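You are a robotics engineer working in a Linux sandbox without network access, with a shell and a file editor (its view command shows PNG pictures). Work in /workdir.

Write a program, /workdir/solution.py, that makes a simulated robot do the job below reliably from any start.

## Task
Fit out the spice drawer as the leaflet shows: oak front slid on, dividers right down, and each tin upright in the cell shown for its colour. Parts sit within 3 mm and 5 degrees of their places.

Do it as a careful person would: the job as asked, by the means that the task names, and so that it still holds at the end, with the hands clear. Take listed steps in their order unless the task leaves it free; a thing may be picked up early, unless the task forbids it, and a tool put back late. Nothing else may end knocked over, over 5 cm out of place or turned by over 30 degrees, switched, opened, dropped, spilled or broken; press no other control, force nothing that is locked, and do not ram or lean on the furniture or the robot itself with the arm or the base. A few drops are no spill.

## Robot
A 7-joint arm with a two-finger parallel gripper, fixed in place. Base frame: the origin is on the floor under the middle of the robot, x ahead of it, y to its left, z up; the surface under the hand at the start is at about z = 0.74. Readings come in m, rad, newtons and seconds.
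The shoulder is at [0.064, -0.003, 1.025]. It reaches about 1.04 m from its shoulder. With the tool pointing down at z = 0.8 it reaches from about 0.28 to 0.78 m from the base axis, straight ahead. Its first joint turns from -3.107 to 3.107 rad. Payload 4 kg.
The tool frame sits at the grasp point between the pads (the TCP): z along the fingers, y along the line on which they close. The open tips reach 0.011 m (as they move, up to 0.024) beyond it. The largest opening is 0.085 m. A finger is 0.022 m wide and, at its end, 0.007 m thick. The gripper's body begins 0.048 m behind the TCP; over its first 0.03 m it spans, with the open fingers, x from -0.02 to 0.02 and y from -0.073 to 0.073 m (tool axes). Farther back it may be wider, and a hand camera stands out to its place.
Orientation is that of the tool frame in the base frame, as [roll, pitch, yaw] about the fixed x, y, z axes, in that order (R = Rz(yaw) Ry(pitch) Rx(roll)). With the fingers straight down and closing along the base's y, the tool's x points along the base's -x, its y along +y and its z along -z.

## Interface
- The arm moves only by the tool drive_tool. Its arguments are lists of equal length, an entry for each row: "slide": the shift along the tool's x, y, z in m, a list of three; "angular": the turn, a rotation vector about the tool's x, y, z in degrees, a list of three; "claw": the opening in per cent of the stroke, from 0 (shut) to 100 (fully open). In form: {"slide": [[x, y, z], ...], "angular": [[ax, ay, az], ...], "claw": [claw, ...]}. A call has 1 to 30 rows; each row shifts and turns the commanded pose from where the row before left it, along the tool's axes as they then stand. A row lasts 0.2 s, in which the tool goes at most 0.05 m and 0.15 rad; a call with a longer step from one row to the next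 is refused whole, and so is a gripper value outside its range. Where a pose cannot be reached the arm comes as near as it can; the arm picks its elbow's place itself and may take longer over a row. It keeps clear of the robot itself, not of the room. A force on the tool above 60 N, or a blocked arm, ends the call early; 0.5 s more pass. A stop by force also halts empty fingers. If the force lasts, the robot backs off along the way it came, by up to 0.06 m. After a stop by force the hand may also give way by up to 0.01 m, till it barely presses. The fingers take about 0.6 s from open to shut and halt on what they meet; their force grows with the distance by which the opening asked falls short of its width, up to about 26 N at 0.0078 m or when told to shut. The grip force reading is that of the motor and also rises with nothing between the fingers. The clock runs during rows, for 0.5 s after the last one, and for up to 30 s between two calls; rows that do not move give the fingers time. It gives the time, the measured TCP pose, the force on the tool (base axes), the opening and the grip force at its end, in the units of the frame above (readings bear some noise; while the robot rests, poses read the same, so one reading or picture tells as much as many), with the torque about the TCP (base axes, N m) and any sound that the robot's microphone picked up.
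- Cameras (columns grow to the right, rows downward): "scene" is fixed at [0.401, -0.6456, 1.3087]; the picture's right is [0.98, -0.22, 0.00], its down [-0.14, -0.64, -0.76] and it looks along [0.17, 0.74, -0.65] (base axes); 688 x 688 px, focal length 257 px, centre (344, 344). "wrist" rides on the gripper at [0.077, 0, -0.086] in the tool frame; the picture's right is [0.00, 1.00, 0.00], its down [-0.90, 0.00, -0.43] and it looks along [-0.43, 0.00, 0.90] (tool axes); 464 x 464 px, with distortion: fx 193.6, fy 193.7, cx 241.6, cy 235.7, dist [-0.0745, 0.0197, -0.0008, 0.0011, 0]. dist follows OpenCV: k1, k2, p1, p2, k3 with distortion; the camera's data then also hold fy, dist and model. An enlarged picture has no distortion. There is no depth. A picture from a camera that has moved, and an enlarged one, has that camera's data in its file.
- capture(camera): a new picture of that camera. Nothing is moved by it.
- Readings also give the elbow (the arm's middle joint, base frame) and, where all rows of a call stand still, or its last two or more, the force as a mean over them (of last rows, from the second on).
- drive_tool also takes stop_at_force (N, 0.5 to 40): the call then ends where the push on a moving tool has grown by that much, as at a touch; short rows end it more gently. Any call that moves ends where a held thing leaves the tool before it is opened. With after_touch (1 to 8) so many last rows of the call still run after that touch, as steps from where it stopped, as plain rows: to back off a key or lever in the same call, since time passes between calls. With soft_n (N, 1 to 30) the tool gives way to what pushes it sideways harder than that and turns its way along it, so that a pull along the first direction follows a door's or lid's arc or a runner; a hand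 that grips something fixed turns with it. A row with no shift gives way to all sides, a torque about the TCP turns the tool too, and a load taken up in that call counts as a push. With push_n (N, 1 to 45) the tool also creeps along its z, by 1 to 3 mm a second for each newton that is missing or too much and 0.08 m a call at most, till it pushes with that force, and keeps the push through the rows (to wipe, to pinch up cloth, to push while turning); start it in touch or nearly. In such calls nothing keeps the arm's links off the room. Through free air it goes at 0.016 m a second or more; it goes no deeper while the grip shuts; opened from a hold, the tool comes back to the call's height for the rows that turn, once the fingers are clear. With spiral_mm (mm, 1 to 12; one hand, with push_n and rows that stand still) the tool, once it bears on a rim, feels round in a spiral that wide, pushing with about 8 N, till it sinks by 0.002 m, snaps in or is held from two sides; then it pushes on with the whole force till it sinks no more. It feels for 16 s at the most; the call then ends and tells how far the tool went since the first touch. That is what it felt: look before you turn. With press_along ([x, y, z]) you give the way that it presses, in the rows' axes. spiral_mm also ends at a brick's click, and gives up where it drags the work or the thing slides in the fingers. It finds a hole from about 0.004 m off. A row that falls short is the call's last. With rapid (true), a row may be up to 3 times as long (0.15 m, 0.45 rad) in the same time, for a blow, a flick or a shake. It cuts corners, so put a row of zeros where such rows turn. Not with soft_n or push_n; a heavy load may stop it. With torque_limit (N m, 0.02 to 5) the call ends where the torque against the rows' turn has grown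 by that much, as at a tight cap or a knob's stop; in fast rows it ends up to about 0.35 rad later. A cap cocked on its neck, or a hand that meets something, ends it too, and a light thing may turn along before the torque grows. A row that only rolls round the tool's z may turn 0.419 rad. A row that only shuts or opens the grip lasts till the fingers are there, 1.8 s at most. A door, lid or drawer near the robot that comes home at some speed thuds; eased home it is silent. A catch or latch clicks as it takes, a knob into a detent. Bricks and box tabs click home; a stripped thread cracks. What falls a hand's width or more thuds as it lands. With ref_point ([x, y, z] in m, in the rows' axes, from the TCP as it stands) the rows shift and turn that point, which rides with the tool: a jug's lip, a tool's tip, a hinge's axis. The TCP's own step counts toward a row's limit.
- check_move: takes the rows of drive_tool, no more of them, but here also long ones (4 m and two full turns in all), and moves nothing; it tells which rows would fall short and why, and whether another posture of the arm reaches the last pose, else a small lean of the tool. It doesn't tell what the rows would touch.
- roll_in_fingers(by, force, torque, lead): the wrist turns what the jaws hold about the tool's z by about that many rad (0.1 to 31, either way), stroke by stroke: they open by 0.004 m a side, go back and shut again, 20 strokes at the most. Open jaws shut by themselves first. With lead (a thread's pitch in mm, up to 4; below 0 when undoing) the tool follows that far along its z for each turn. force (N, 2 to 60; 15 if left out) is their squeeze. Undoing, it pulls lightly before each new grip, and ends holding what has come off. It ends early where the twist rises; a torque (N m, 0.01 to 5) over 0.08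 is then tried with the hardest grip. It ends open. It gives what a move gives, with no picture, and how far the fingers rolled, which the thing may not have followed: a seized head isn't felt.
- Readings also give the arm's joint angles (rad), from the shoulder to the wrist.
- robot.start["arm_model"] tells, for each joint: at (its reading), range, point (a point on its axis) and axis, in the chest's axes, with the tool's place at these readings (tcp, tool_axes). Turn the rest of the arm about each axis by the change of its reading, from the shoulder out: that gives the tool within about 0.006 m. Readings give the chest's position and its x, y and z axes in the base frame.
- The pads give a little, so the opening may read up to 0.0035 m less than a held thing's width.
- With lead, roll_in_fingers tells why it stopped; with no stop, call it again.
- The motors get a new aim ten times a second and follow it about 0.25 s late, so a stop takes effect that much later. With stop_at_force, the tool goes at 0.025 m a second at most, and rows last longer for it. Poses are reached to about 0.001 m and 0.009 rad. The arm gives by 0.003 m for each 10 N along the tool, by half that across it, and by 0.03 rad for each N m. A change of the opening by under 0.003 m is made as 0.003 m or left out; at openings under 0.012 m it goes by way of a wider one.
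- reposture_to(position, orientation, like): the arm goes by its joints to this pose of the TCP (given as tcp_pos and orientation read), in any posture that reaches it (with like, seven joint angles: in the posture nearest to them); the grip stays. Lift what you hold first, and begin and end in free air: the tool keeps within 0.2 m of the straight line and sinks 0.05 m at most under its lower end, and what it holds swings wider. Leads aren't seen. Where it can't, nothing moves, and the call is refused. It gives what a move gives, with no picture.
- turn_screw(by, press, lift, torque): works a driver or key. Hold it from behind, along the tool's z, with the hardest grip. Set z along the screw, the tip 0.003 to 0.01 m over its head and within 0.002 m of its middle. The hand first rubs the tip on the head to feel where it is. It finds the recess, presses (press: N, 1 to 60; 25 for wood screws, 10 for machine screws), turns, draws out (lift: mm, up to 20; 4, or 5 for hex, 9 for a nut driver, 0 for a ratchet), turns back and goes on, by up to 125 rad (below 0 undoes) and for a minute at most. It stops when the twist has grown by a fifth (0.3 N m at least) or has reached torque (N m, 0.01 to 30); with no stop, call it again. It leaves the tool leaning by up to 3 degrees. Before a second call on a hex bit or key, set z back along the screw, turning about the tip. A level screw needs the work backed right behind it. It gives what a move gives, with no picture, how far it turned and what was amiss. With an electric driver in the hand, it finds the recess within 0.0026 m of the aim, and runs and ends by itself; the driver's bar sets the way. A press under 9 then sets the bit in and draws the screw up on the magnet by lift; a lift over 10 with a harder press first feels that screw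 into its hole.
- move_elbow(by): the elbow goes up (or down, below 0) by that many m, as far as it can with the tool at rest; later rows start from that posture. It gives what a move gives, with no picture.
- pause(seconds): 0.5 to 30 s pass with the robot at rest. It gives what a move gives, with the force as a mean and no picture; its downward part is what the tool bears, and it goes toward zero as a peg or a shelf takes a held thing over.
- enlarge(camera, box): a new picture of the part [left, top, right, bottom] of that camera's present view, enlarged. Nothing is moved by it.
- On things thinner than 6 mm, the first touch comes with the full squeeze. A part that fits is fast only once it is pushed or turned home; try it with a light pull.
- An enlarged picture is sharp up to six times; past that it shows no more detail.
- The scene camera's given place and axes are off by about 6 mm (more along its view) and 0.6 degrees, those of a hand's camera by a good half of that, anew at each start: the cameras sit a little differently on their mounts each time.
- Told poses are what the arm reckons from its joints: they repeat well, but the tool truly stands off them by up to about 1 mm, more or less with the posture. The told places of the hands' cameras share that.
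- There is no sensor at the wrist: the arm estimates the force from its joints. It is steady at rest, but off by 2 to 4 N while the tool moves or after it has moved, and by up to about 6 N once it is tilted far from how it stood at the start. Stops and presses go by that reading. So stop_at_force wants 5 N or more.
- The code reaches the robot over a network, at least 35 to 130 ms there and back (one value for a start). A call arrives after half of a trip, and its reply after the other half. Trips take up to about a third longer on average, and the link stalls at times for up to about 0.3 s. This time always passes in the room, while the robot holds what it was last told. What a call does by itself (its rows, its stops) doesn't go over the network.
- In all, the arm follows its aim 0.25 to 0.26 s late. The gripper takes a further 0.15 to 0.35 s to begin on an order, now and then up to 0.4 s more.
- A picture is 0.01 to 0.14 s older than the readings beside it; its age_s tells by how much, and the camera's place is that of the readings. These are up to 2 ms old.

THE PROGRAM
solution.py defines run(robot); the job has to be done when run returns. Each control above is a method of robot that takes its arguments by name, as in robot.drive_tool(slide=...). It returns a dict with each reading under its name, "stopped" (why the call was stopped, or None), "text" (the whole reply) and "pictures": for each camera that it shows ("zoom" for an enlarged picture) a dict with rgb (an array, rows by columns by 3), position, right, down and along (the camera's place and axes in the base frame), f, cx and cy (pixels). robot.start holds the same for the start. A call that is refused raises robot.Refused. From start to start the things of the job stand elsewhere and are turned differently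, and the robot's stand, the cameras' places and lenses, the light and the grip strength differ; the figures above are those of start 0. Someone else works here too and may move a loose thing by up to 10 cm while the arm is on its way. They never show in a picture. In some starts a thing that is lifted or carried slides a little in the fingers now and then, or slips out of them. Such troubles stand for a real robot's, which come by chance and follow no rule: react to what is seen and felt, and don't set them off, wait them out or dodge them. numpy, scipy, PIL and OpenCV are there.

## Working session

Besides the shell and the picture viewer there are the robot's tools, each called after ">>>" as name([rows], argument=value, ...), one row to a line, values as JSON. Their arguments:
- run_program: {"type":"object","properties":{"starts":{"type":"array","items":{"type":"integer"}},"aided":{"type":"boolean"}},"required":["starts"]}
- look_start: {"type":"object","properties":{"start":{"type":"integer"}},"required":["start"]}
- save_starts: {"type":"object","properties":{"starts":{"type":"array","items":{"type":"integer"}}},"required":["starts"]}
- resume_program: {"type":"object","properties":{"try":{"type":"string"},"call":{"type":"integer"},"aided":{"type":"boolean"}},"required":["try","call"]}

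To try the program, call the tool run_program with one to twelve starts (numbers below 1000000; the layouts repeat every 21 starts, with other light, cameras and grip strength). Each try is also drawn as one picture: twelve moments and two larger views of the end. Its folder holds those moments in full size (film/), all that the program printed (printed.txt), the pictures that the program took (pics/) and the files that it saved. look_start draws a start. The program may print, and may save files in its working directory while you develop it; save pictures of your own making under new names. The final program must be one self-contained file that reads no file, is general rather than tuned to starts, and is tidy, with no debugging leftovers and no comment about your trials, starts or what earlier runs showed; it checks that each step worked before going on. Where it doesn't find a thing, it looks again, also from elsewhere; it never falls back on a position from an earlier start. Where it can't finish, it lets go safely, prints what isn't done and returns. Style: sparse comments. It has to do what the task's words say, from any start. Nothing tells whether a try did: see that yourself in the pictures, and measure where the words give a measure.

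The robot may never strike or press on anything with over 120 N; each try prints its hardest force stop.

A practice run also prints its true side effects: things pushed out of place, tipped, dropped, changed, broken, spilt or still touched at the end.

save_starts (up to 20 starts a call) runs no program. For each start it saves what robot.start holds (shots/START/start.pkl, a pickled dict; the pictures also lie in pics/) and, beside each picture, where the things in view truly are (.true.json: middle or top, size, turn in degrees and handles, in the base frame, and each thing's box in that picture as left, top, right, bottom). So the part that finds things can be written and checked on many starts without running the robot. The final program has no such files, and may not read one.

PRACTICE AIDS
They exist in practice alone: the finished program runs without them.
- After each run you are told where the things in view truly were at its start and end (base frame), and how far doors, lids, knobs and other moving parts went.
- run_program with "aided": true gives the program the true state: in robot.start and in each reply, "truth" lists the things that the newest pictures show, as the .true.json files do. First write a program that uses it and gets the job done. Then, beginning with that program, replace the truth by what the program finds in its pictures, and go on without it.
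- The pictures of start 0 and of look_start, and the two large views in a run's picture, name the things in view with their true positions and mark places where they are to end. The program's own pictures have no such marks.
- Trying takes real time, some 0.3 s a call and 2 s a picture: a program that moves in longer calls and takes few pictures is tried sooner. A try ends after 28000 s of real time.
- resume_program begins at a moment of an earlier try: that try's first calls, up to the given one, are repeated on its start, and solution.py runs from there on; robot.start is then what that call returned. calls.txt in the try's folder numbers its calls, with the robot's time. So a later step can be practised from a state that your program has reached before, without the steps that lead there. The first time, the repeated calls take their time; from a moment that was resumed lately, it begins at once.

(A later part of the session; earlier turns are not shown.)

View /tmp/ends.png

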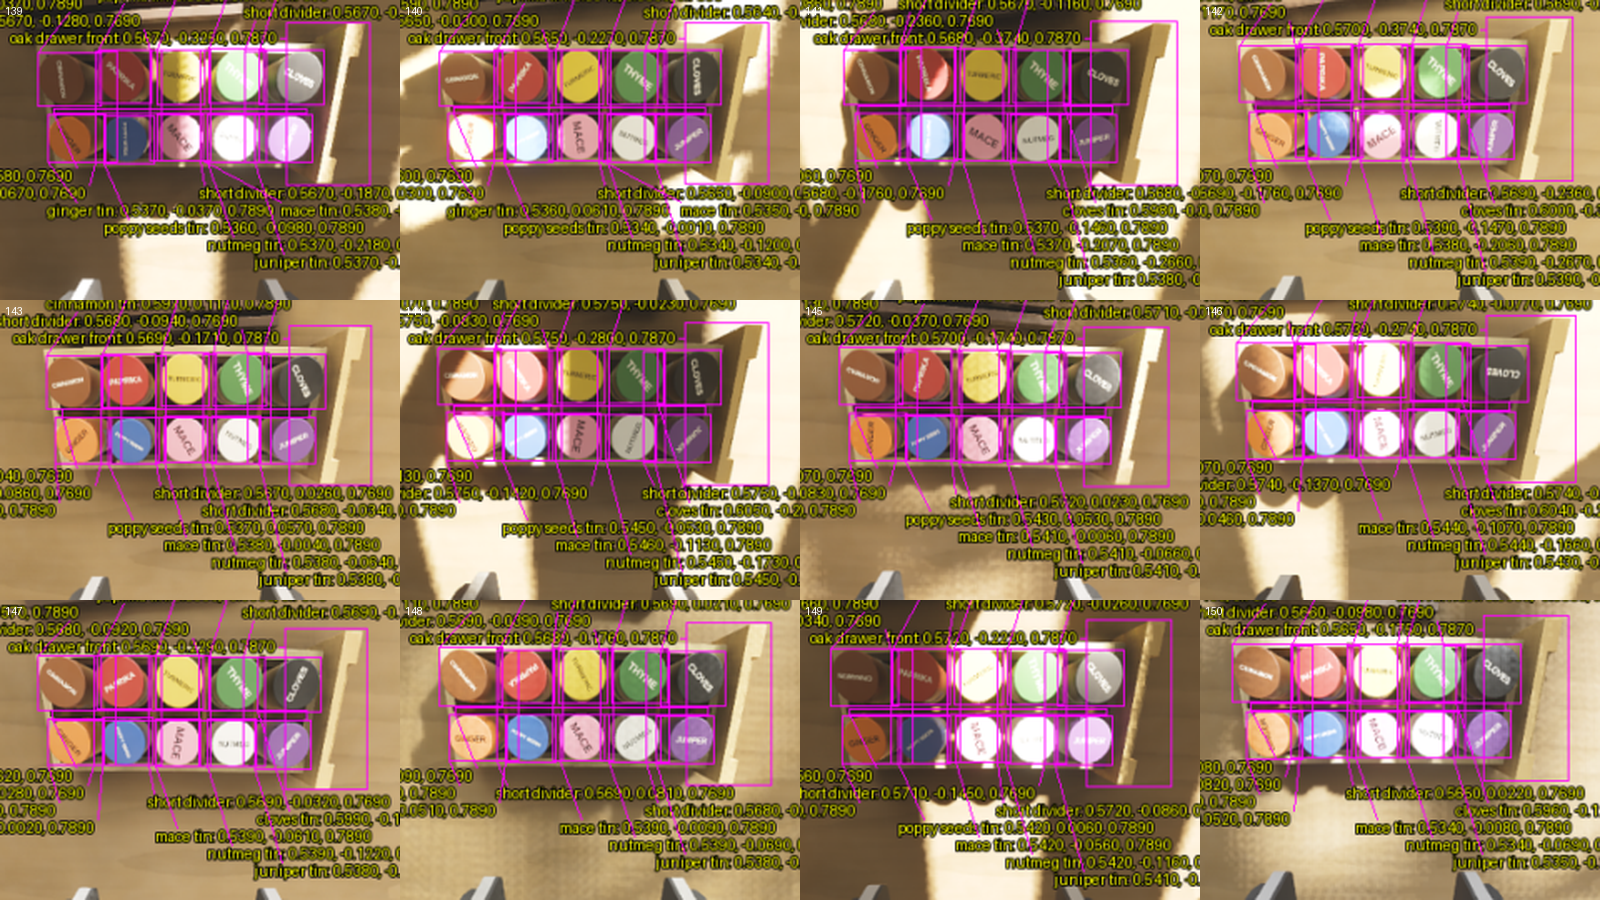

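```bash
cd /workdir && cmp solution.py runs/061_start150/solution.py && echo same && sed -n 1,330p solution.py
```

```text
same
"""Fits out the spice drawer: oak front, long divider, short dividers, then the tins row by row."""
import copy
import functools
import heapq
import itertools
from collections import Counter, namedtuple

import cv2
import numpy as np
from scipy.fft import fft2, ifft2, next_fast_len
from scipy.optimize import linear_sum_assignment
from scipy.spatial.transform import Rotation

X, Y, Z = np.eye(3)
DEG = np.pi / 180
TABLE = 0.74
AREA = (0.24, 0.92, -0.74, 0.64)

# A part's frame lies in the middle of its top, z up, x along its length.
DRAWER = np.array([0.314, 0.134, 0.058])
FRONT = np.array([0.156, 0.018, 0.092])
PULL = np.array([0.100, 0.0065, 0.012])
RACK = np.array([0.257, 0.108, 0.018])
LONG = np.array([0.301, 0.006, 0.044])
SHORT = np.array([0.121, 0.006, 0.044])
TIN = np.array([0.048, 0.048, 0.085])
WALL, FLOOR, PITCH = 0.010, 0.007, 0.060
RACK_FLOOR, RACK_PITCH = 0.005, 0.038
GROOVES = PITCH * np.array([-1.5, -0.5, 0.5, 1.5])


def frame(position=(0, 0, 0), turn=(0, 0, 0)):
    pose = np.eye(4)
    pose[:3, :3] = turn if np.ndim(turn) == 2 else cv2.Rodrigues(np.array(turn, float))[0]
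    pose[:3, 3] = position
    return pose


def inv(pose):
    return frame(-pose[:3, :3].T @ pose[:3, 3], pose[:3, :3].T)


def apply(pose, points):
    return np.asarray(points) @ pose[:3, :3].T + pose[:3, 3]


def rotvec(pose):
    return Rotation.from_matrix(pose[:3, :3]).as_rotvec()


def unit(v):
    return v / (np.linalg.norm(v, axis=-1, keepdims=True) + 1e-12)


def wrap(angle, period=2 * np.pi):
    return (angle + period / 2) % period - period / 2


def heading(pose):
    return np.arctan2(pose[1, 0], pose[0, 0])


def tilt(pose):
    return np.arccos(np.clip(pose[2, 2], -1, 1))


def gap(a, b):
    return np.linalg.norm(a[:2, 3] - b[:2, 3])


def alike(a, b, within):
    move = inv(a) @ b
    return np.abs(move[:3, :3] - np.eye(3)).max() < 0.2 and np.abs(move[:3, 3]).max() < within


def around(pose, radius):
    x, y = pose[:2, 3]
    return x - radius, x + radius, y - radius, y + radius


def raised(pose, height):
    return frame(height * Z) @ pose


def turned_about(pose, pivot, turn):
    return frame(pivot, turn) @ frame(-np.asarray(pivot)) @ pose


def tool_down(position, yaw, lean=0.0):
    """Tool pose with its x (the camera's side) along yaw; a lean swings the fingers that way."""
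    return frame(position, yaw * Z) @ frame(turn=np.pi * X) @ frame(turn=lean * Y)


def lattice(xs, ys, zs):
    return np.array(list(itertools.product(xs, ys, zs)), float)


def box_corners(low, high):
    return lattice(*zip(low, high))


def tip_reach(width):
    return 0.057 * np.sqrt(1 - ((width / 2 - 0.006) / 0.057) ** 2) - 0.033


def hand_parts(width):
    """Corner sets of the convex pieces of the hand, in the tool frame; the camera comes last."""
    h, tip = width / 2, tip_reach(width)
    parts = []
    for side in (1, -1):
        knuckle = box_corners((-0.016, h, tip - 0.058), (0.016, h + 0.026, tip - 0.044))
        pieces = [box_corners((-0.011, h, tip - 0.044), (0.011, h + 0.008, tip)),
                  np.vstack([knuckle, box_corners((-0.02, h, tip - 0.044), (0.02, h + 0.012, tip - 0.038))]),
                  np.vstack([knuckle, box_corners((-0.02, 0.005, -0.09), (0.02, 0.074, -0.062))])]
        parts += [piece * [1, side, 1] for piece in pieces]
    return parts + [box_corners((-0.02, -0.04, -0.09), (0.02, 0.04, -0.046)),
                    box_corners((-0.062, -0.043, -0.2), (0.03, 0.043, -0.078)),
                    box_corners((0.06, -0.024, -0.115), (0.104, 0.024, -0.076))]


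@functools.lru_cache(None)
def hand_points(width):
    """Points all over the hand, in the tool frame."""
    points = []
    for part in hand_parts(width):
        for a, b in itertools.combinations(part, 2):
            points.append(np.linspace(a, b, int(np.linalg.norm(b - a) / 0.012) + 2))
    return np.unique(np.round(np.vstack(points) / 0.002), axis=0) * 0.002


class Trouble(Exception):
    """A step did not work out."""


class Slipped(Trouble):
    """The held part has left the fingers."""


class Missing(Trouble):
    """A part is nowhere to be seen."""


class Arm:
    """Drives the tool along straight paths and keeps track of the pose that it is told to hold."""

    def __init__(self, robot):
        self.robot = robot
        start, model = robot.start, robot.start['arm_model']
        chest = frame(start['chest position'], np.array(start['chest axes']).T)
        joints = apply(chest, model['point'])
        self.shoulder = np.array([*joints[0, :2], joints[1, 2]])
        self.hand = np.linalg.norm(apply(chest, model['tcp']) - joints[5])
        self.upper, self.fore = np.linalg.norm(joints[3] - joints[1]), np.linalg.norm(joints[5] - joints[3])
        self.claw = 100.0
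        self.load = np.zeros(3)
        self.note(start, True)

    def note(self, reply, anew=False):
        self.pose = frame(reply['tcp_pos'], Rotation.from_euler('xyz', reply['orientation']).as_matrix())
        self.width, self.joints, self.stopped = reply['width'], reply['joint angles'], reply['stopped']
        if anew:
            self.aim, self.readings = self.pose.copy(), 0

    def azimuth(self, pose):
        return np.arctan2(*(pose[:2, 3] - self.shoulder[:2])[::-1])

    def to_wrist(self, pose):
        return pose[:3, 3] - self.hand * pose[:3, 2] - self.shoulder

    def spare_reach(self, pose):
        return self.upper + self.fore - 0.008 - np.linalg.norm(self.to_wrist(pose))

    def can_reach(self, pose):
        """Whether the arm gets there with its elbow up and the wrist bent down, neither too little nor too far."""
        span = self.to_wrist(pose)
        length, along = np.linalg.norm(span), unit(span)
        cosine = np.clip((length ** 2 + self.fore ** 2 - self.upper ** 2) / (2 * length * self.fore), -1, 1)
        forearm = along * cosine - unit(Z - along * along[2]) * np.sqrt(1 - cosine ** 2)
        down = np.cross(unit(np.cross(Z, along)), forearm)
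        bend = np.arccos(forearm @ pose[:3, 2])
        return self.spare_reach(pose) > 0 and length > 0.3 and down @ pose[:3, 2] > 0 and 0.35 < bend < 1.95

    def within_reach(self, pose):
        """Leans the tool about the foot of what it holds, just enough to reach."""
        pivot = apply(pose, self.load)
        axis = unit(np.cross(Z, self.shoulder - pivot))
        for _ in range(40):
            short = -self.spare_reach(pose)
            if short <= 0:
                break
            pose = turned_about(pose, pivot, axis * min(0.05, 2.5 * short + 1e-4))
        return pose

    def split(self, pose):
        """The tool's lean as a rotation vector, and its yaw counted from the arm's own direction."""
        axis = np.cross(-Z, pose[:3, 2])
        lean = unit(axis) * np.arctan2(np.linalg.norm(axis), -pose[2, 2])
        return lean, wrap(heading(frame(turn=-lean) @ pose) - self.azimuth(pose))

    def path(self, start, end, step):
        """Poses from start to end that never turn the wrist through its dead zone."""
        (lean0, yaw0), (lean1, yaw1) = self.split(start), self.split(end)
        yaw0, yaw1 = yaw0 + self.azimuth(start), yaw1 + self.azimuth(end)
        foot0, foot1 = apply(start, self.load), apply(end, self.load)
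        turn = np.hypot(yaw1 - yaw0, np.linalg.norm(lean1 - lean0))
        count = max(1, int(np.ceil(max(np.linalg.norm(foot1 - foot0) / step, turn / 0.13))))
        poses = []
        for s in np.arange(1, count + 1) / count:
            pose = frame(foot0 + s * (foot1 - foot0), lean0 + s * (lean1 - lean0))
            poses.append(self.within_reach(pose @ tool_down((0, 0, 0), yaw0 + s * (yaw1 - yaw0)) @ frame(-self.load)))
        return poses

    def go(self, *targets, step=0.04, width=None, wait=0, free=True, **options):
        """Moves through the targets; True if nothing stopped it. With free, the tool ends in open air."""
        if width is not None:
            self.claw = float(np.clip(width / 0.085 * 100, 0, 100))
        rows, last = [], self.aim
        for target in targets:
            for pose in self.path(last, target, step):
                move = inv(last) @ pose
                count = int(max(np.linalg.norm(move[:3, 3]) / 0.049, np.linalg.norm(rotvec(move)) / 0.148)) + 1
                for k in range(1, count + 1):
                    rows.append(last @ frame(move[:3, 3] * k / count, rotvec(move) * k / count))
                last = pose
        rows += [last] * wait
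        for first in range(0, len(rows), 30):
            slides, turns, aim = [], [], self.aim
            for pose in rows[first:first + 30]:
                # The robot rounds its rows, so each one makes up for what the last left over.
                move = inv(aim) @ pose
                slides.append(np.round(move[:3, 3], 4).tolist())
                turns.append(np.round(rotvec(move) / DEG, 2).tolist())
                aim = aim @ frame(slides[-1], np.multiply(turns[-1], DEG))
            self.note(self.robot.drive_tool(slide=slides, angular=turns, claw=[self.claw] * len(slides), **options))
            self.aim = aim
            miss = inv(self.aim) @ self.pose
            if self.stopped or (free and np.linalg.norm(miss[:3, 3]) > 0.006):
                self.aim, self.readings = self.pose.copy(), 0
                return False
            if free and targets:
                # Each move lands a little off at random, so the mean of the readings tells the aim.
                self.readings += 1
                share = 1 / min(self.readings, 8)
                self.aim = self.aim @ frame(miss[:3, 3] * share, rotvec(miss) * share)
        return True

    def unwind(self, pose):
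        """Rises well above the table and goes to the pose in an elbow-up posture."""
        self.go(raised(self.aim, max(TABLE + 0.3 - self.aim[2, 3], 0)))
        pose = self.within_reach(pose)
        like = [self.azimuth(pose), 0.5, 0.0, 1.2, 0.0, 1.3, self.split(pose)[1]]
        angles = Rotation.from_matrix(pose[:3, :3]).as_euler('xyz').tolist()
        try:
            self.note(self.robot.reposture_to(position=pose[:3, 3].tolist(), orientation=angles, like=[float(q) for q in like]), True)
        except self.robot.Refused:
            self.go(pose)


def camera_pose(picture):
    axes = np.array([picture['right'], picture['down'], picture['along']]).T
    return frame(picture['position'], Rotation.from_matrix(axes).as_matrix())


class Shot:
    """An enlarged wrist picture, with the hand and what it holds masked out."""

    def __init__(self, picture, eye, width):
        self.eye, self.told, self.drawer = eye, camera_pose(picture), None
        self.rgb = np.asarray(picture['rgb'], np.float32)
        self.size = np.array(self.rgb.shape[1::-1])
        self.f, self.centre = picture['f'], np.array([picture['cx'], picture['cy']]) - 0.5
        self.smooth = cv2.GaussianBlur(self.rgb, (0, 0), 0.7)
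        self.tone = np.log(self.smooth + 60) * 160
        self.tool = self.told @ inv(eye.mount)
        self.free = np.ones(self.rgb.shape[:2], np.uint8)
        for part in hand_parts(width)[:-2]:
            self.hide(apply(self.tool, part))

    @property
    def pose(self):
        return self.told @ self.eye.offset

    def pixels(self, points):
        q = apply(inv(self.pose), points)
        return q[..., :2] / np.maximum(q[..., 2:], 0.004) * self.f + self.centre

    def hide(self, points):
        hull = cv2.convexHull(np.clip(self.pixels(points), -2e4, 2e4).astype(np.int32))
        cv2.fillConvexPoly(self.free, hull, 0)
        cv2.polylines(self.free, [hull], True, 0, int(self.f / 35) + 2)

    def shows(self, uv):
        inside = ((uv > 3) & (uv < self.size - 4)).all(-1)
        u, v = np.moveaxis(np.clip(uv, 0, self.size - 1).astype(int), -1, 0)
        return inside & (self.free[v, u] > 0)

    def sample(self, image, uv):
        uv = uv.astype(np.float32)
        return cv2.remap(image, uv[..., 0], uv[..., 1], cv2.INTER_LINEAR, borderMode=cv2.BORDER_REPLICATE)


class Eye:
    """The wrist camera; offset is where it truly sits relative to its told place."""

    def __init__(self, robot, arm):
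        self.robot, self.arm = robot, arm
        self.lens = robot.start['pictures']['wrist']
        self.mount = inv(arm.pose) @ camera_pose(self.lens)
        self.offset = np.eye(4)

    def look(self, points=None):
        """A picture enlarged to the part of the view that holds these points."""
        lens, size = self.lens, self.lens['rgb'].shape[0]
        low, high = np.zeros(2), np.full(2, size)
        if points is not None:
            q = apply(inv(self.arm.pose @ self.mount), points)
            xy = q[:, :2] / np.maximum(q[:, 2:], 0.02)
            r2 = np.minimum((xy ** 2).sum(1, keepdims=True), 2.5)
            uv = xy * (1 + lens['dist'][0] * r2 + lens['dist'][1] * r2 ** 2) * lens['f'] + [lens['cx'], lens['cy']]
            low, high = np.clip(uv.min(0) - 8, 0, size), np.clip(uv.max(0) + 8, 0, size)
        side = int(max((high - low).max(), size / 5))
        left, top = np.clip((low + high - side) / 2, 0, size - side).astype(int).tolist()
        reply = self.robot.enlarge(camera='wrist', box=[left, top, left + side, top + side])
        return Shot(reply['pictures']['zoom'], self, self.arm.width)


class Shape:
    """Points along a part's edges, each with its direction and the normals of the faces that show it."""

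    def __init__(self, size, lines, spacing):
```

```bash
cd /workdir && sed -n 330,665p solution.py; grep -n "print(\|truth\|open(\|np.load\|imwrite\|sleep" solution.py
```

```text
    def __init__(self, size, lines, spacing):
        rows = []
        for a, b, *faces in lines:
            a, b = np.array(a, float), np.array(b, float)
            count = max(2, int(np.linalg.norm(b - a) / spacing))
            for s in (np.arange(count) + 0.75) / (count + 0.5):
                rows.append([a + s * (b - a), unit(b - a), faces[0], faces[-1]])
        rows = np.array(rows)
        self.size, self.points, self.along, self.faces = size, rows[:, 0], rows[:, 1], rows[:, 2:]

    def corners(self, margin=0.0):
        return box_corners(self.size * [-0.5, -0.5, -1] - margin, self.size * [0.5, 0.5, 0] + margin)

    def hull(self):
        return self.corners()

    def outline(self):
        top = (np.abs(self.points[:, 2]) < 1e-6) & (np.abs(self.along[:, 2]) < 1e-6)
        return self.points[top], self.along[top]

    def seen(self, viewer):
        return (np.einsum('ij,ikj->ik', unit(viewer - self.points), self.faces) > 0.08).any(1)

    def edges(self, viewer):
        seen = self.seen(viewer)
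        return self.points[seen], self.along[seen]


class OpenBox(Shape):
    def seen(self, viewer):
        rays = viewer - self.points
        at_rim = self.points[:, :2] - rays[:, :2] * self.points[:, 2:] / rays[:, 2:]
        room = self.size[:2] / 2 - WALL + 1e-4
        inside = (np.abs(self.points[:, :2]) < room).all(1)
        return super().seen(viewer) & (~inside | (np.abs(at_rim) < room).all(1))


class Cylinder(Shape):
    """A tin with rounded rims, of which so much shows below its top."""

    def __init__(self, showing, rounding=0.0006):
        angles = np.arange(40) * 2 * np.pi / 40
        self.out = np.stack([np.cos(angles), np.sin(angles), 0 * angles], 1)
        self.size, self.showing = TIN, showing
        self.points, self.along = self.out * TIN[0] / 2, np.cross(Z, self.out)
        self.rims = [self.out * (TIN[0] / 2 - rounding) - depth * Z for depth in (rounding, TIN[2] - rounding)]

    def hull(self):
        return np.vstack([self.points, self.points - TIN[2] * Z])

    def edges(self, viewer):
        radius, distance = TIN[0] / 2, np.linalg.norm(viewer[:2])
        facing = self.out @ viewer > radius
        top = facing | (viewer[2] > 0)
        foot = (facing | (viewer[2] < -TIN[2])) & (self.showing >= TIN[2])
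        points, along = [self.rims[0][top], self.rims[1][foot]], [self.along[top], self.along[foot]]
        if distance > 1.5 * radius:
            depths = np.arange(0.004, self.showing - 0.003, 0.005)
            for angle in np.arctan2(viewer[1], viewer[0]) + np.array([1, -1]) * np.arccos(radius / distance):
                points.append(radius * np.array([np.cos(angle), np.sin(angle), 0]) - np.outer(depths, Z))
                along.append(np.tile(Z, (len(depths), 1)))
        return np.vstack(points), np.vstack(along)


def mirrored(lines, axes):
    for axis in axes:
        lines = lines + [[np.array(v, float) * (1 - 2 * axis) for v in line] for line in lines]
    return lines


def drawer_shape():
    """Its x points to the end with the dovetail rails."""
    (a, b), h, g, deep = DRAWER[:2] / 2, DRAWER[2], 0.0034, 0.004
    c, d = a - WALL, b - WALL
    lines = [[(0, b, 0), (a, b, 0), Z], [(a, 0, 0), (a, b, 0), Z], [(c, g, 0), (c, d, 0), Z],
             [(c, g, 0), (c + deep, g, 0), Z], [(c, g, -0.001), (c, g, -0.045), -X],
             [(a, b, 0), (a, b, -h), X, Y], [(0, d, 0), (GROOVES[2] - g, d, 0), Z]]
    for x in GROOVES[2:]:
        lines += [[(x + g, d, 0), (min(x + PITCH - g, c), d, 0), Z], [(x - g, d + deep, 0), (x + g, d + deep, 0), Z]]
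        for side in (x - g, x + g):
            lines += [[(side, d, 0), (side, d + deep, 0), Z], [(side, d, -0.001), (side, d, -0.045), -Y]]
    return OpenBox(DRAWER, mirrored(lines, (X, Y)), 0.004)


def rails_shape():
    x, lines = DRAWER[0] / 2 + 0.007, []
    for y in (0.0322, 0.0478):
        lines.append([(x, y, -0.007), (x, y, -DRAWER[2]), X])
    lines += [[(x, 0.033, -DRAWER[2]), (x, 0.047, -DRAWER[2]), X], [(x - 0.001, 0.034, -0.004), (x - 0.001, 0.046, -0.004), Z]]
    return Shape(DRAWER, mirrored(lines, (Y,)), 0.003)


def rack_shape():
    a, b = RACK[:2] / 2
    lines = [[(0, y, 0), (a, y, 0), Z] for y in (0.004, RACK_PITCH - 0.004, RACK_PITCH + 0.004, b)]
    lines += [[(a - 0.006, y - 0.003, 0), (a - 0.006, y + 0.003, 0), Z] for y in (0, RACK_PITCH)]
    return Shape(RACK, mirrored(lines + [[(a, 0, 0), (a, b, 0), Z]], (X, Y)), 0.004)


def front_marks():
    """The dovetail grooves are in the front's +y face, the finger pull in the other."""
    b, h, (pull, _, deep) = FRONT[1] / 2, FRONT[2], PULL
    lines = [[(0.034, b, -0.036), (0.046, b, -0.036), Y]] + [[(x, b, -0.036), (x, b, -h), Y] for x in (0.034, 0.046)]
    return mirrored(lines + [[(pull / 2, -b, 0), (pull / 2, -b, -deep), -Y], [(0, -b, -deep), (pull / 2, -b, -deep), -Y]], (X,))


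def front_shape():
    (a, b), h, pull, back = FRONT[:2] / 2, FRONT[2], PULL[0] / 2, PULL[1] - FRONT[1] / 2
    lines = [[(0, b, 0), (a, b, 0), Z, Y], [(a, b, 0), (a, -b, 0), Z, X], [(pull, -b, 0), (a, -b, 0), Z, -Y],
             [(pull, -b, 0), (pull, back, 0), Z], [(0, back, 0), (pull, back, 0), Z, -Y],
             [(a, b, 0), (a, b, -h), X, Y], [(a, -b, 0), (a, -b, -h), X, -Y],
             [(0, b, -h), (a, b, -h), Y, -Z], [(0, -b, -h), (a, -b, -h), -Y, -Z], [(a, b, -h), (a, -b, -h), X, -Z]]
    return Shape(FRONT, mirrored(lines, (X,)) + front_marks(), 0.003)


def divider_marks(slots):
    """The long divider's slots are open at the top, a short one's single slot at the bottom."""
    b, h, g = LONG[1] / 2, LONG[2], 0.0034
    lines = [[(x + s * g, b, -0.004 if x else 0.004 - h), (x + s * g, b, -h / 2), Y] for x in slots for s in (-1, 1) if x + s * g > 0]
    return mirrored(lines, (X, Y))


def divider_shape(size, slots, showing):
    """A divider of which so much shows below its top."""
    (a, b), h, mouth = size[:2] / 2, size[2], 0.005
    ends = [0] + [x + s * mouth for x in slots for s in (-1, 1) if x] + [a]
    lines = [[(x0, b, 0), (x1, b, 0), Z, Y] for x0, x1 in zip(ends[::2], ends[1::2])]
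    lines += [[(x, 0, 0), (x, b, 0), Z] for x in ends[1:]]
    if showing:
        lines += [[(a, b, 0), (a, b, -showing), X, Y]]
    if showing >= h:
        lines += [[(0, b, -h), (a, b, -h), Y, -Z], [(a, 0, -h), (a, b, -h), X, -Z]]
    return Shape(size, mirrored(lines, (X, Y)) + divider_marks([x for x in slots if showing >= (h / 2 if x else h)]), 0.003)


def edge_field(image):
    """Per pixel, a bounded edge strength with twice the direction of the edge's normal as its phase."""
    gx, gy = cv2.Sobel(image, -1, 1, 0, scale=1 / 8), cv2.Sobel(image, -1, 0, 1, scale=1 / 8)
    tensor = np.dstack([(gx * gx - gy * gy).sum(2), 2 * (gx * gy).sum(2)])
    power = np.linalg.norm(tensor, axis=2, keepdims=True)
    return tensor / (power + 1e-6) * power / (power + 6 * np.sqrt(power) + 12)


def plane_field(shots, area, height, cell):
    """The shots' mean edge field on a level plane, with the plane's points."""
    xs, ys = np.arange(area[0], area[1], cell), np.arange(area[2], area[3], cell)
    grid = np.dstack([*np.meshgrid(xs, ys), np.full((len(ys), len(xs)), height)])
    total, weights = 0, 0
    for shot in shots:
        uv = shot.pixels(grid)
        rays = shot.pose[:3, 3] - grid
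        shows = cv2.erode(shot.shows(uv).astype(np.uint8), np.ones((3, 3), np.uint8))
        weight = (shows * unit(rays)[..., 2] ** 3).astype(np.float32)[..., None]
        blur = cell * shot.f / rays[0, 0, 2] / 2.5
        tone = cv2.GaussianBlur(shot.tone, (0, 0), blur) if blur > 0.6 else shot.tone
        total, weights = total + edge_field(shot.sample(tone, uv)) * weight, weights + weight
    return cv2.GaussianBlur(total / (weights + 0.25), (0, 0), 0.6), grid


def balance(along):
    """Weights for edge points that keep the long edges from outvoting the short ones."""
    group = np.abs(along).argmax(1)
    weights = np.bincount(group)[group] ** -0.6
    return weights / weights.sum()


def search(shots, shape, area, height, yaws, count, cell=0.002, apart=0.02):
    """The level poses at which the shape's top outline matches best."""
    points, along = shape.outline()
    half = int(np.linalg.norm(points[:, :2], axis=1).max() / cell) + 2
    pad = half * cell
    field, grid = plane_field(shots, np.add(area, [-pad, pad, -pad, pad]), height, cell)
    spectrum = fft2(field[..., 0] + 1j * field[..., 1], [next_fast_len(n) for n in grid.shape[:2]])
    grid = grid[half:-half, half:-half]
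    best, best_yaw = np.full(grid.shape[:2], -1, np.float32), np.zeros(grid.shape[:2])
    for yaw in yaws:
        cols, rows = (apply(frame(turn=yaw * Z), points)[:, :2] / cell + half).T
        phase = -np.exp(2j * (np.arctan2(along[:, 1], along[:, 0]) + yaw)) * balance(along)
        kernel = np.zeros(spectrum.shape, np.complex64)
        for dr, dc in itertools.product((0, 1), repeat=2):
            share = np.abs(1 - dr - rows % 1) * np.abs(1 - dc - cols % 1)
            np.add.at(kernel, (rows.astype(int) + dr, cols.astype(int) + dc), phase * share)
        score = ifft2(spectrum * fft2(kernel).conj()).real[:len(best), :best.shape[1]]
        best_yaw[score > best] = yaw
        best = np.maximum(best, score).astype(np.float32)
    poses = []
    for _ in range(count):
        row, col = np.unravel_index(best.argmax(), best.shape)
        if best[row, col] <= 0:
            break
        poses.append(frame(grid[row, col], best_yaw[row, col] * Z))
        cv2.circle(best, (int(col), int(row)), int(apart / cell), -1, -1)
    return poses


def sift(shots, shape, turns, shifts, count, blur):
    """Tries each of the poses in turns at each of the shifts; gives the best shift of the best few."""
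    scores = np.zeros((len(turns), len(shifts)))
    for shot in shots:
        middle = turns[0][:3, 3] + shifts.mean(0)
        if not shot.shows(shot.pixels(middle + box_corners((-0.04, -0.04, 0), (0.04, 0.04, 0)))).any():
            continue
        field = edge_field(shot.tone) * shot.free[..., None]
        field = cv2.GaussianBlur(field, (0, 0), blur * shot.f / np.linalg.norm(middle - shot.pose[:3, 3]))
        moves = (shifts @ shot.pose[:3, :3]).astype(np.float32).T[:, :, None]
        for score, pose in zip(scores, turns):
            seen = inv(shot.pose) @ pose
            points, along = shape.edges(inv(seen)[:3, 3])
            chosen = np.searchsorted(np.cumsum(balance(along)), np.arange(0.5, 48) / 48)
            q, along = apply(seen, points[chosen]), along[chosen] @ seen[:3, :3].T
            way = along[:, :2] - q[:, :2] / q[:, 2:] * along[:, 2:]
            phase = -(way @ [1, 1j]) ** 2 / ((way ** 2).sum(1) + 0.1) / len(q)
            x, y, z = moves + q.T.astype(np.float32)[:, None]
            zoom = np.float32(shot.f) / np.maximum(z, 0.004)
            values = cv2.remap(field, x * zoom + np.float32(shot.centre[0]), y * zoom + np.float32(shot.centre[1]), cv2.INTER_LINEAR)
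            score += values.reshape(len(shifts), -1) @ np.c_[phase.real, phase.imag].ravel().astype(np.float32)
    return [frame(shifts[scores[k].argmax()]) @ turns[k] for k in np.argsort(-scores.max(1))[:count]]


def behind_drawer(points, viewer):
    """Which points beside the drawer, given in its frame, it hides from the viewer."""
    rays = viewer - points
    at_rim = points[:, :2] - rays[:, :2] * points[:, 2:] / rays[:, 2:]
    within, crosses = ((np.abs(xy) < DRAWER[:2] / 2).all(1) for xy in (points[:, :2], at_rim))
    return (points[:, 2] < 0) & crosses & ~within


def project_edges(shot, shape, pose):
    """The edge points that the shot shows: place and direction on the part; pixel, normal and pixels per metre."""
    points, along = shape.edges(apply(inv(pose), shot.pose[:3, 3]))
    uv = shot.pixels(apply(pose, points))
    step = shot.pixels(apply(pose, points + 1e-4 * along)) - uv
    scale = shot.f / np.maximum(apply(inv(shot.pose) @ pose, points)[:, 2], 0.004)
    keep = shot.shows(uv) & (np.linalg.norm(step, axis=1) > 0.2e-4 * scale)
    if shot.drawer:
        keep &= ~behind_drawer(*[apply(inv(shot.drawer.pose), p) for p in (apply(pose, points), shot.pose[:3, 3])])
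    return points[keep], along[keep], uv[keep], unit(step[keep])[:, ::-1] * [1, -1], scale[keep]


def without(shot, things, drawer):
    """A copy of the shot with the edges of these things, and what is behind the drawer, masked out."""
    masked = copy.copy(shot)
    masked.free, masked.drawer = shot.free.copy(), drawer
    for thing in things:
        _, _, uv, _, scale = project_edges(shot, thing.shape, thing.pose)
        for centre, radius in zip(np.round(uv).astype(int).tolist(), np.ceil(0.002 * scale).astype(int).tolist()):
            cv2.circle(masked.free, centre, radius, 0, -1)
    return masked


def nearest_edges(shot, uv, normals, reach):
    """For each point, how far along its normal the picture's edge lies, and how much to trust that."""
    steps = np.arange(-np.ceil(reach) - 1.5, np.ceil(reach) + 1.6, 0.5)
    line = uv[:, None] + steps[:, None] * normals[:, None]
    sideways = normals[:, None, ::-1] * [1, -1]
    strips = np.array([shot.sample(shot.smooth, line + k * sideways) for k in (-2, 0, 2)])
    profile = strips.mean(0)
    slope = np.linalg.norm(profile[:, 2:] - profile[:, :-2], axis=2)
    across = np.linalg.norm(strips[2] - strips[0], axis=2)[:, 2:-2] / 4
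    left, middle, right = slope[:, :-2], slope[:, 1:-1], slope[:, 2:]
    strength = np.clip(middle - 2 * across - 1.5, 0, None) * (middle >= left) * (middle >= right)
    trust = strength / (strength + 4)
    k = (np.sqrt(strength) * np.exp(-(steps[2:-2] / reach) ** 2)).argmax(1)
    left, middle, right, trust = (a[np.arange(len(uv)), k] for a in (left, middle, right, trust))
    return steps[2:-2][k] + np.clip(0.25 * (left - right) / np.minimum(left - 2 * middle + right, -1e-6), -0.5, 0.5), trust


def fit(shots, shape, pose, slack, reaches=(0.004, 0.002, 0.001, 0.001), calibrate=None):
    """Pulls the pose onto the pictures' edges; slack is its leeway along and about its own axes.

    Given the pose as each shot alone shows it (calibrate), the camera's offset is solved for too.
    """
    eye, start = shots[0].eye, pose
    alone, calibrate = calibrate, calibrate is not None
    prior = np.r_[slack, np.array([0.003] * 3 + [0.006] * 3) if calibrate else np.zeros(6)].clip(1e-7) ** -2
    for reach in reaches:
        found = []
        for shot, guess in zip(shots, alone or [pose] * len(shots)):
            points, _, uv, normals, scale = project_edges(shot, shape, guess)
            if len(points) >= 6:
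                pixels = np.clip(reach * np.median(scale), 1.5, 30)
                shift, trust = nearest_edges(shot, uv, normals, pixels)
                found.append((shot, points, uv + shift[:, None] * normals, normals, trust, max(pixels / 3, 0.5)))
        widths, alone = (30, 10, 4, 2, 1) if alone else (1, 1, 1), None
        for width in widths:
            hessian = np.diag(prior)
            moved = inv(start) @ pose
            gradient = prior * np.r_[moved[:3, 3], rotvec(moved), eye.offset[:3, 3], rotvec(eye.offset)] * np.repeat([1, calibrate], 6)
            for shot, points, targets, normals, trust, spread in found:
                seen = inv(shot.pose) @ pose
                q = apply(seen, points)
                miss = ((shot.pixels(apply(pose, points)) - targets) * normals).sum(1)
                pull = np.c_[normals, -(normals * q[:, :2]).sum(1) / q[:, 2]] * shot.f / q[:, 2:]
                own = pull @ seen[:3, :3]
                jacobian = np.c_[own, np.cross(points, own), -pull, -np.cross(q, pull)]
                weight = trust / (1 + (miss / spread / width) ** 2) ** 2 / (3 * spread) ** 2
                hessian += jacobian.T @ (jacobian * weight[:, None])
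                gradient += jacobian.T @ (weight * miss)
            change = -np.linalg.solve(hessian, gradient)
            pose = pose @ frame(change[:3], change[3:6])
            if calibrate:
                eye.offset = eye.offset @ frame(change[6:9], change[9:])
    return pose


def as_each_shows(shots, shape, pose):
    """The pose shifted a little to suit each shot, since views from far apart never quite agree."""
    return [fit([shot], shape, pose, (0.002, 0.002, 0.002, 0, 0, 0), (0.002, 0.001)) for shot in shots]


def support(shots, shape, poses):
    """How well the pictures bear out the shape's edges at one pose, or one for each, from 0 to 1."""
    total, count = np.zeros(3), np.zeros(3)
    for shot, pose in zip(shots, np.broadcast_to(poses, (len(shots), 4, 4))):
        points, along, uv, normals, scale = project_edges(shot, shape, pose)
        if len(points) >= 6:
            near = max(0.8, 0.0005 * np.median(scale))
            shift, trust = nearest_edges(shot, uv, normals, 2 * near)
            group = np.abs(along).argmax(1)
            total += np.bincount(group, trust * np.exp(-0.5 * (shift / near) ** 2), 3)
            count += np.bincount(group, minlength=3)
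    say = np.sqrt(count)
    return float(np.exp(say @ np.log(total / (count + 3) + 0.03) / say.sum())) if count.any() else 0.0


def best_fit(shots, shape, poses, slack, **options):
    """The best supported of these poses once fitted, and its support."""
    fits = [fit(shots, shape, pose, slack, **options) for pose in poses]
    return max(((pose, support(shots, shape, pose)) for pose in fits), key=lambda f: f[1], default=(None, 0.0))


ON_TABLE = (0.01, 0.01, 0.0005, 0, 0, 0.1)
ANY_WAY = (0.01, 0.01, 0.01, 0.3, 0.3, 0.1)
DRAWER_SHAPE, RAILS_SHAPE, RACK_SHAPE = drawer_shape(), rails_shape(), rack_shape()

# Shapes as they show when stored, in full and when seated; the edges that tell which way round a board is;
1732:                print(f'{step.name}: {trouble}')
1738:        print('Not done: ' + ', '.join(step.name for step in self.todo) if self.todo else 'The drawer is fitted out.')
```

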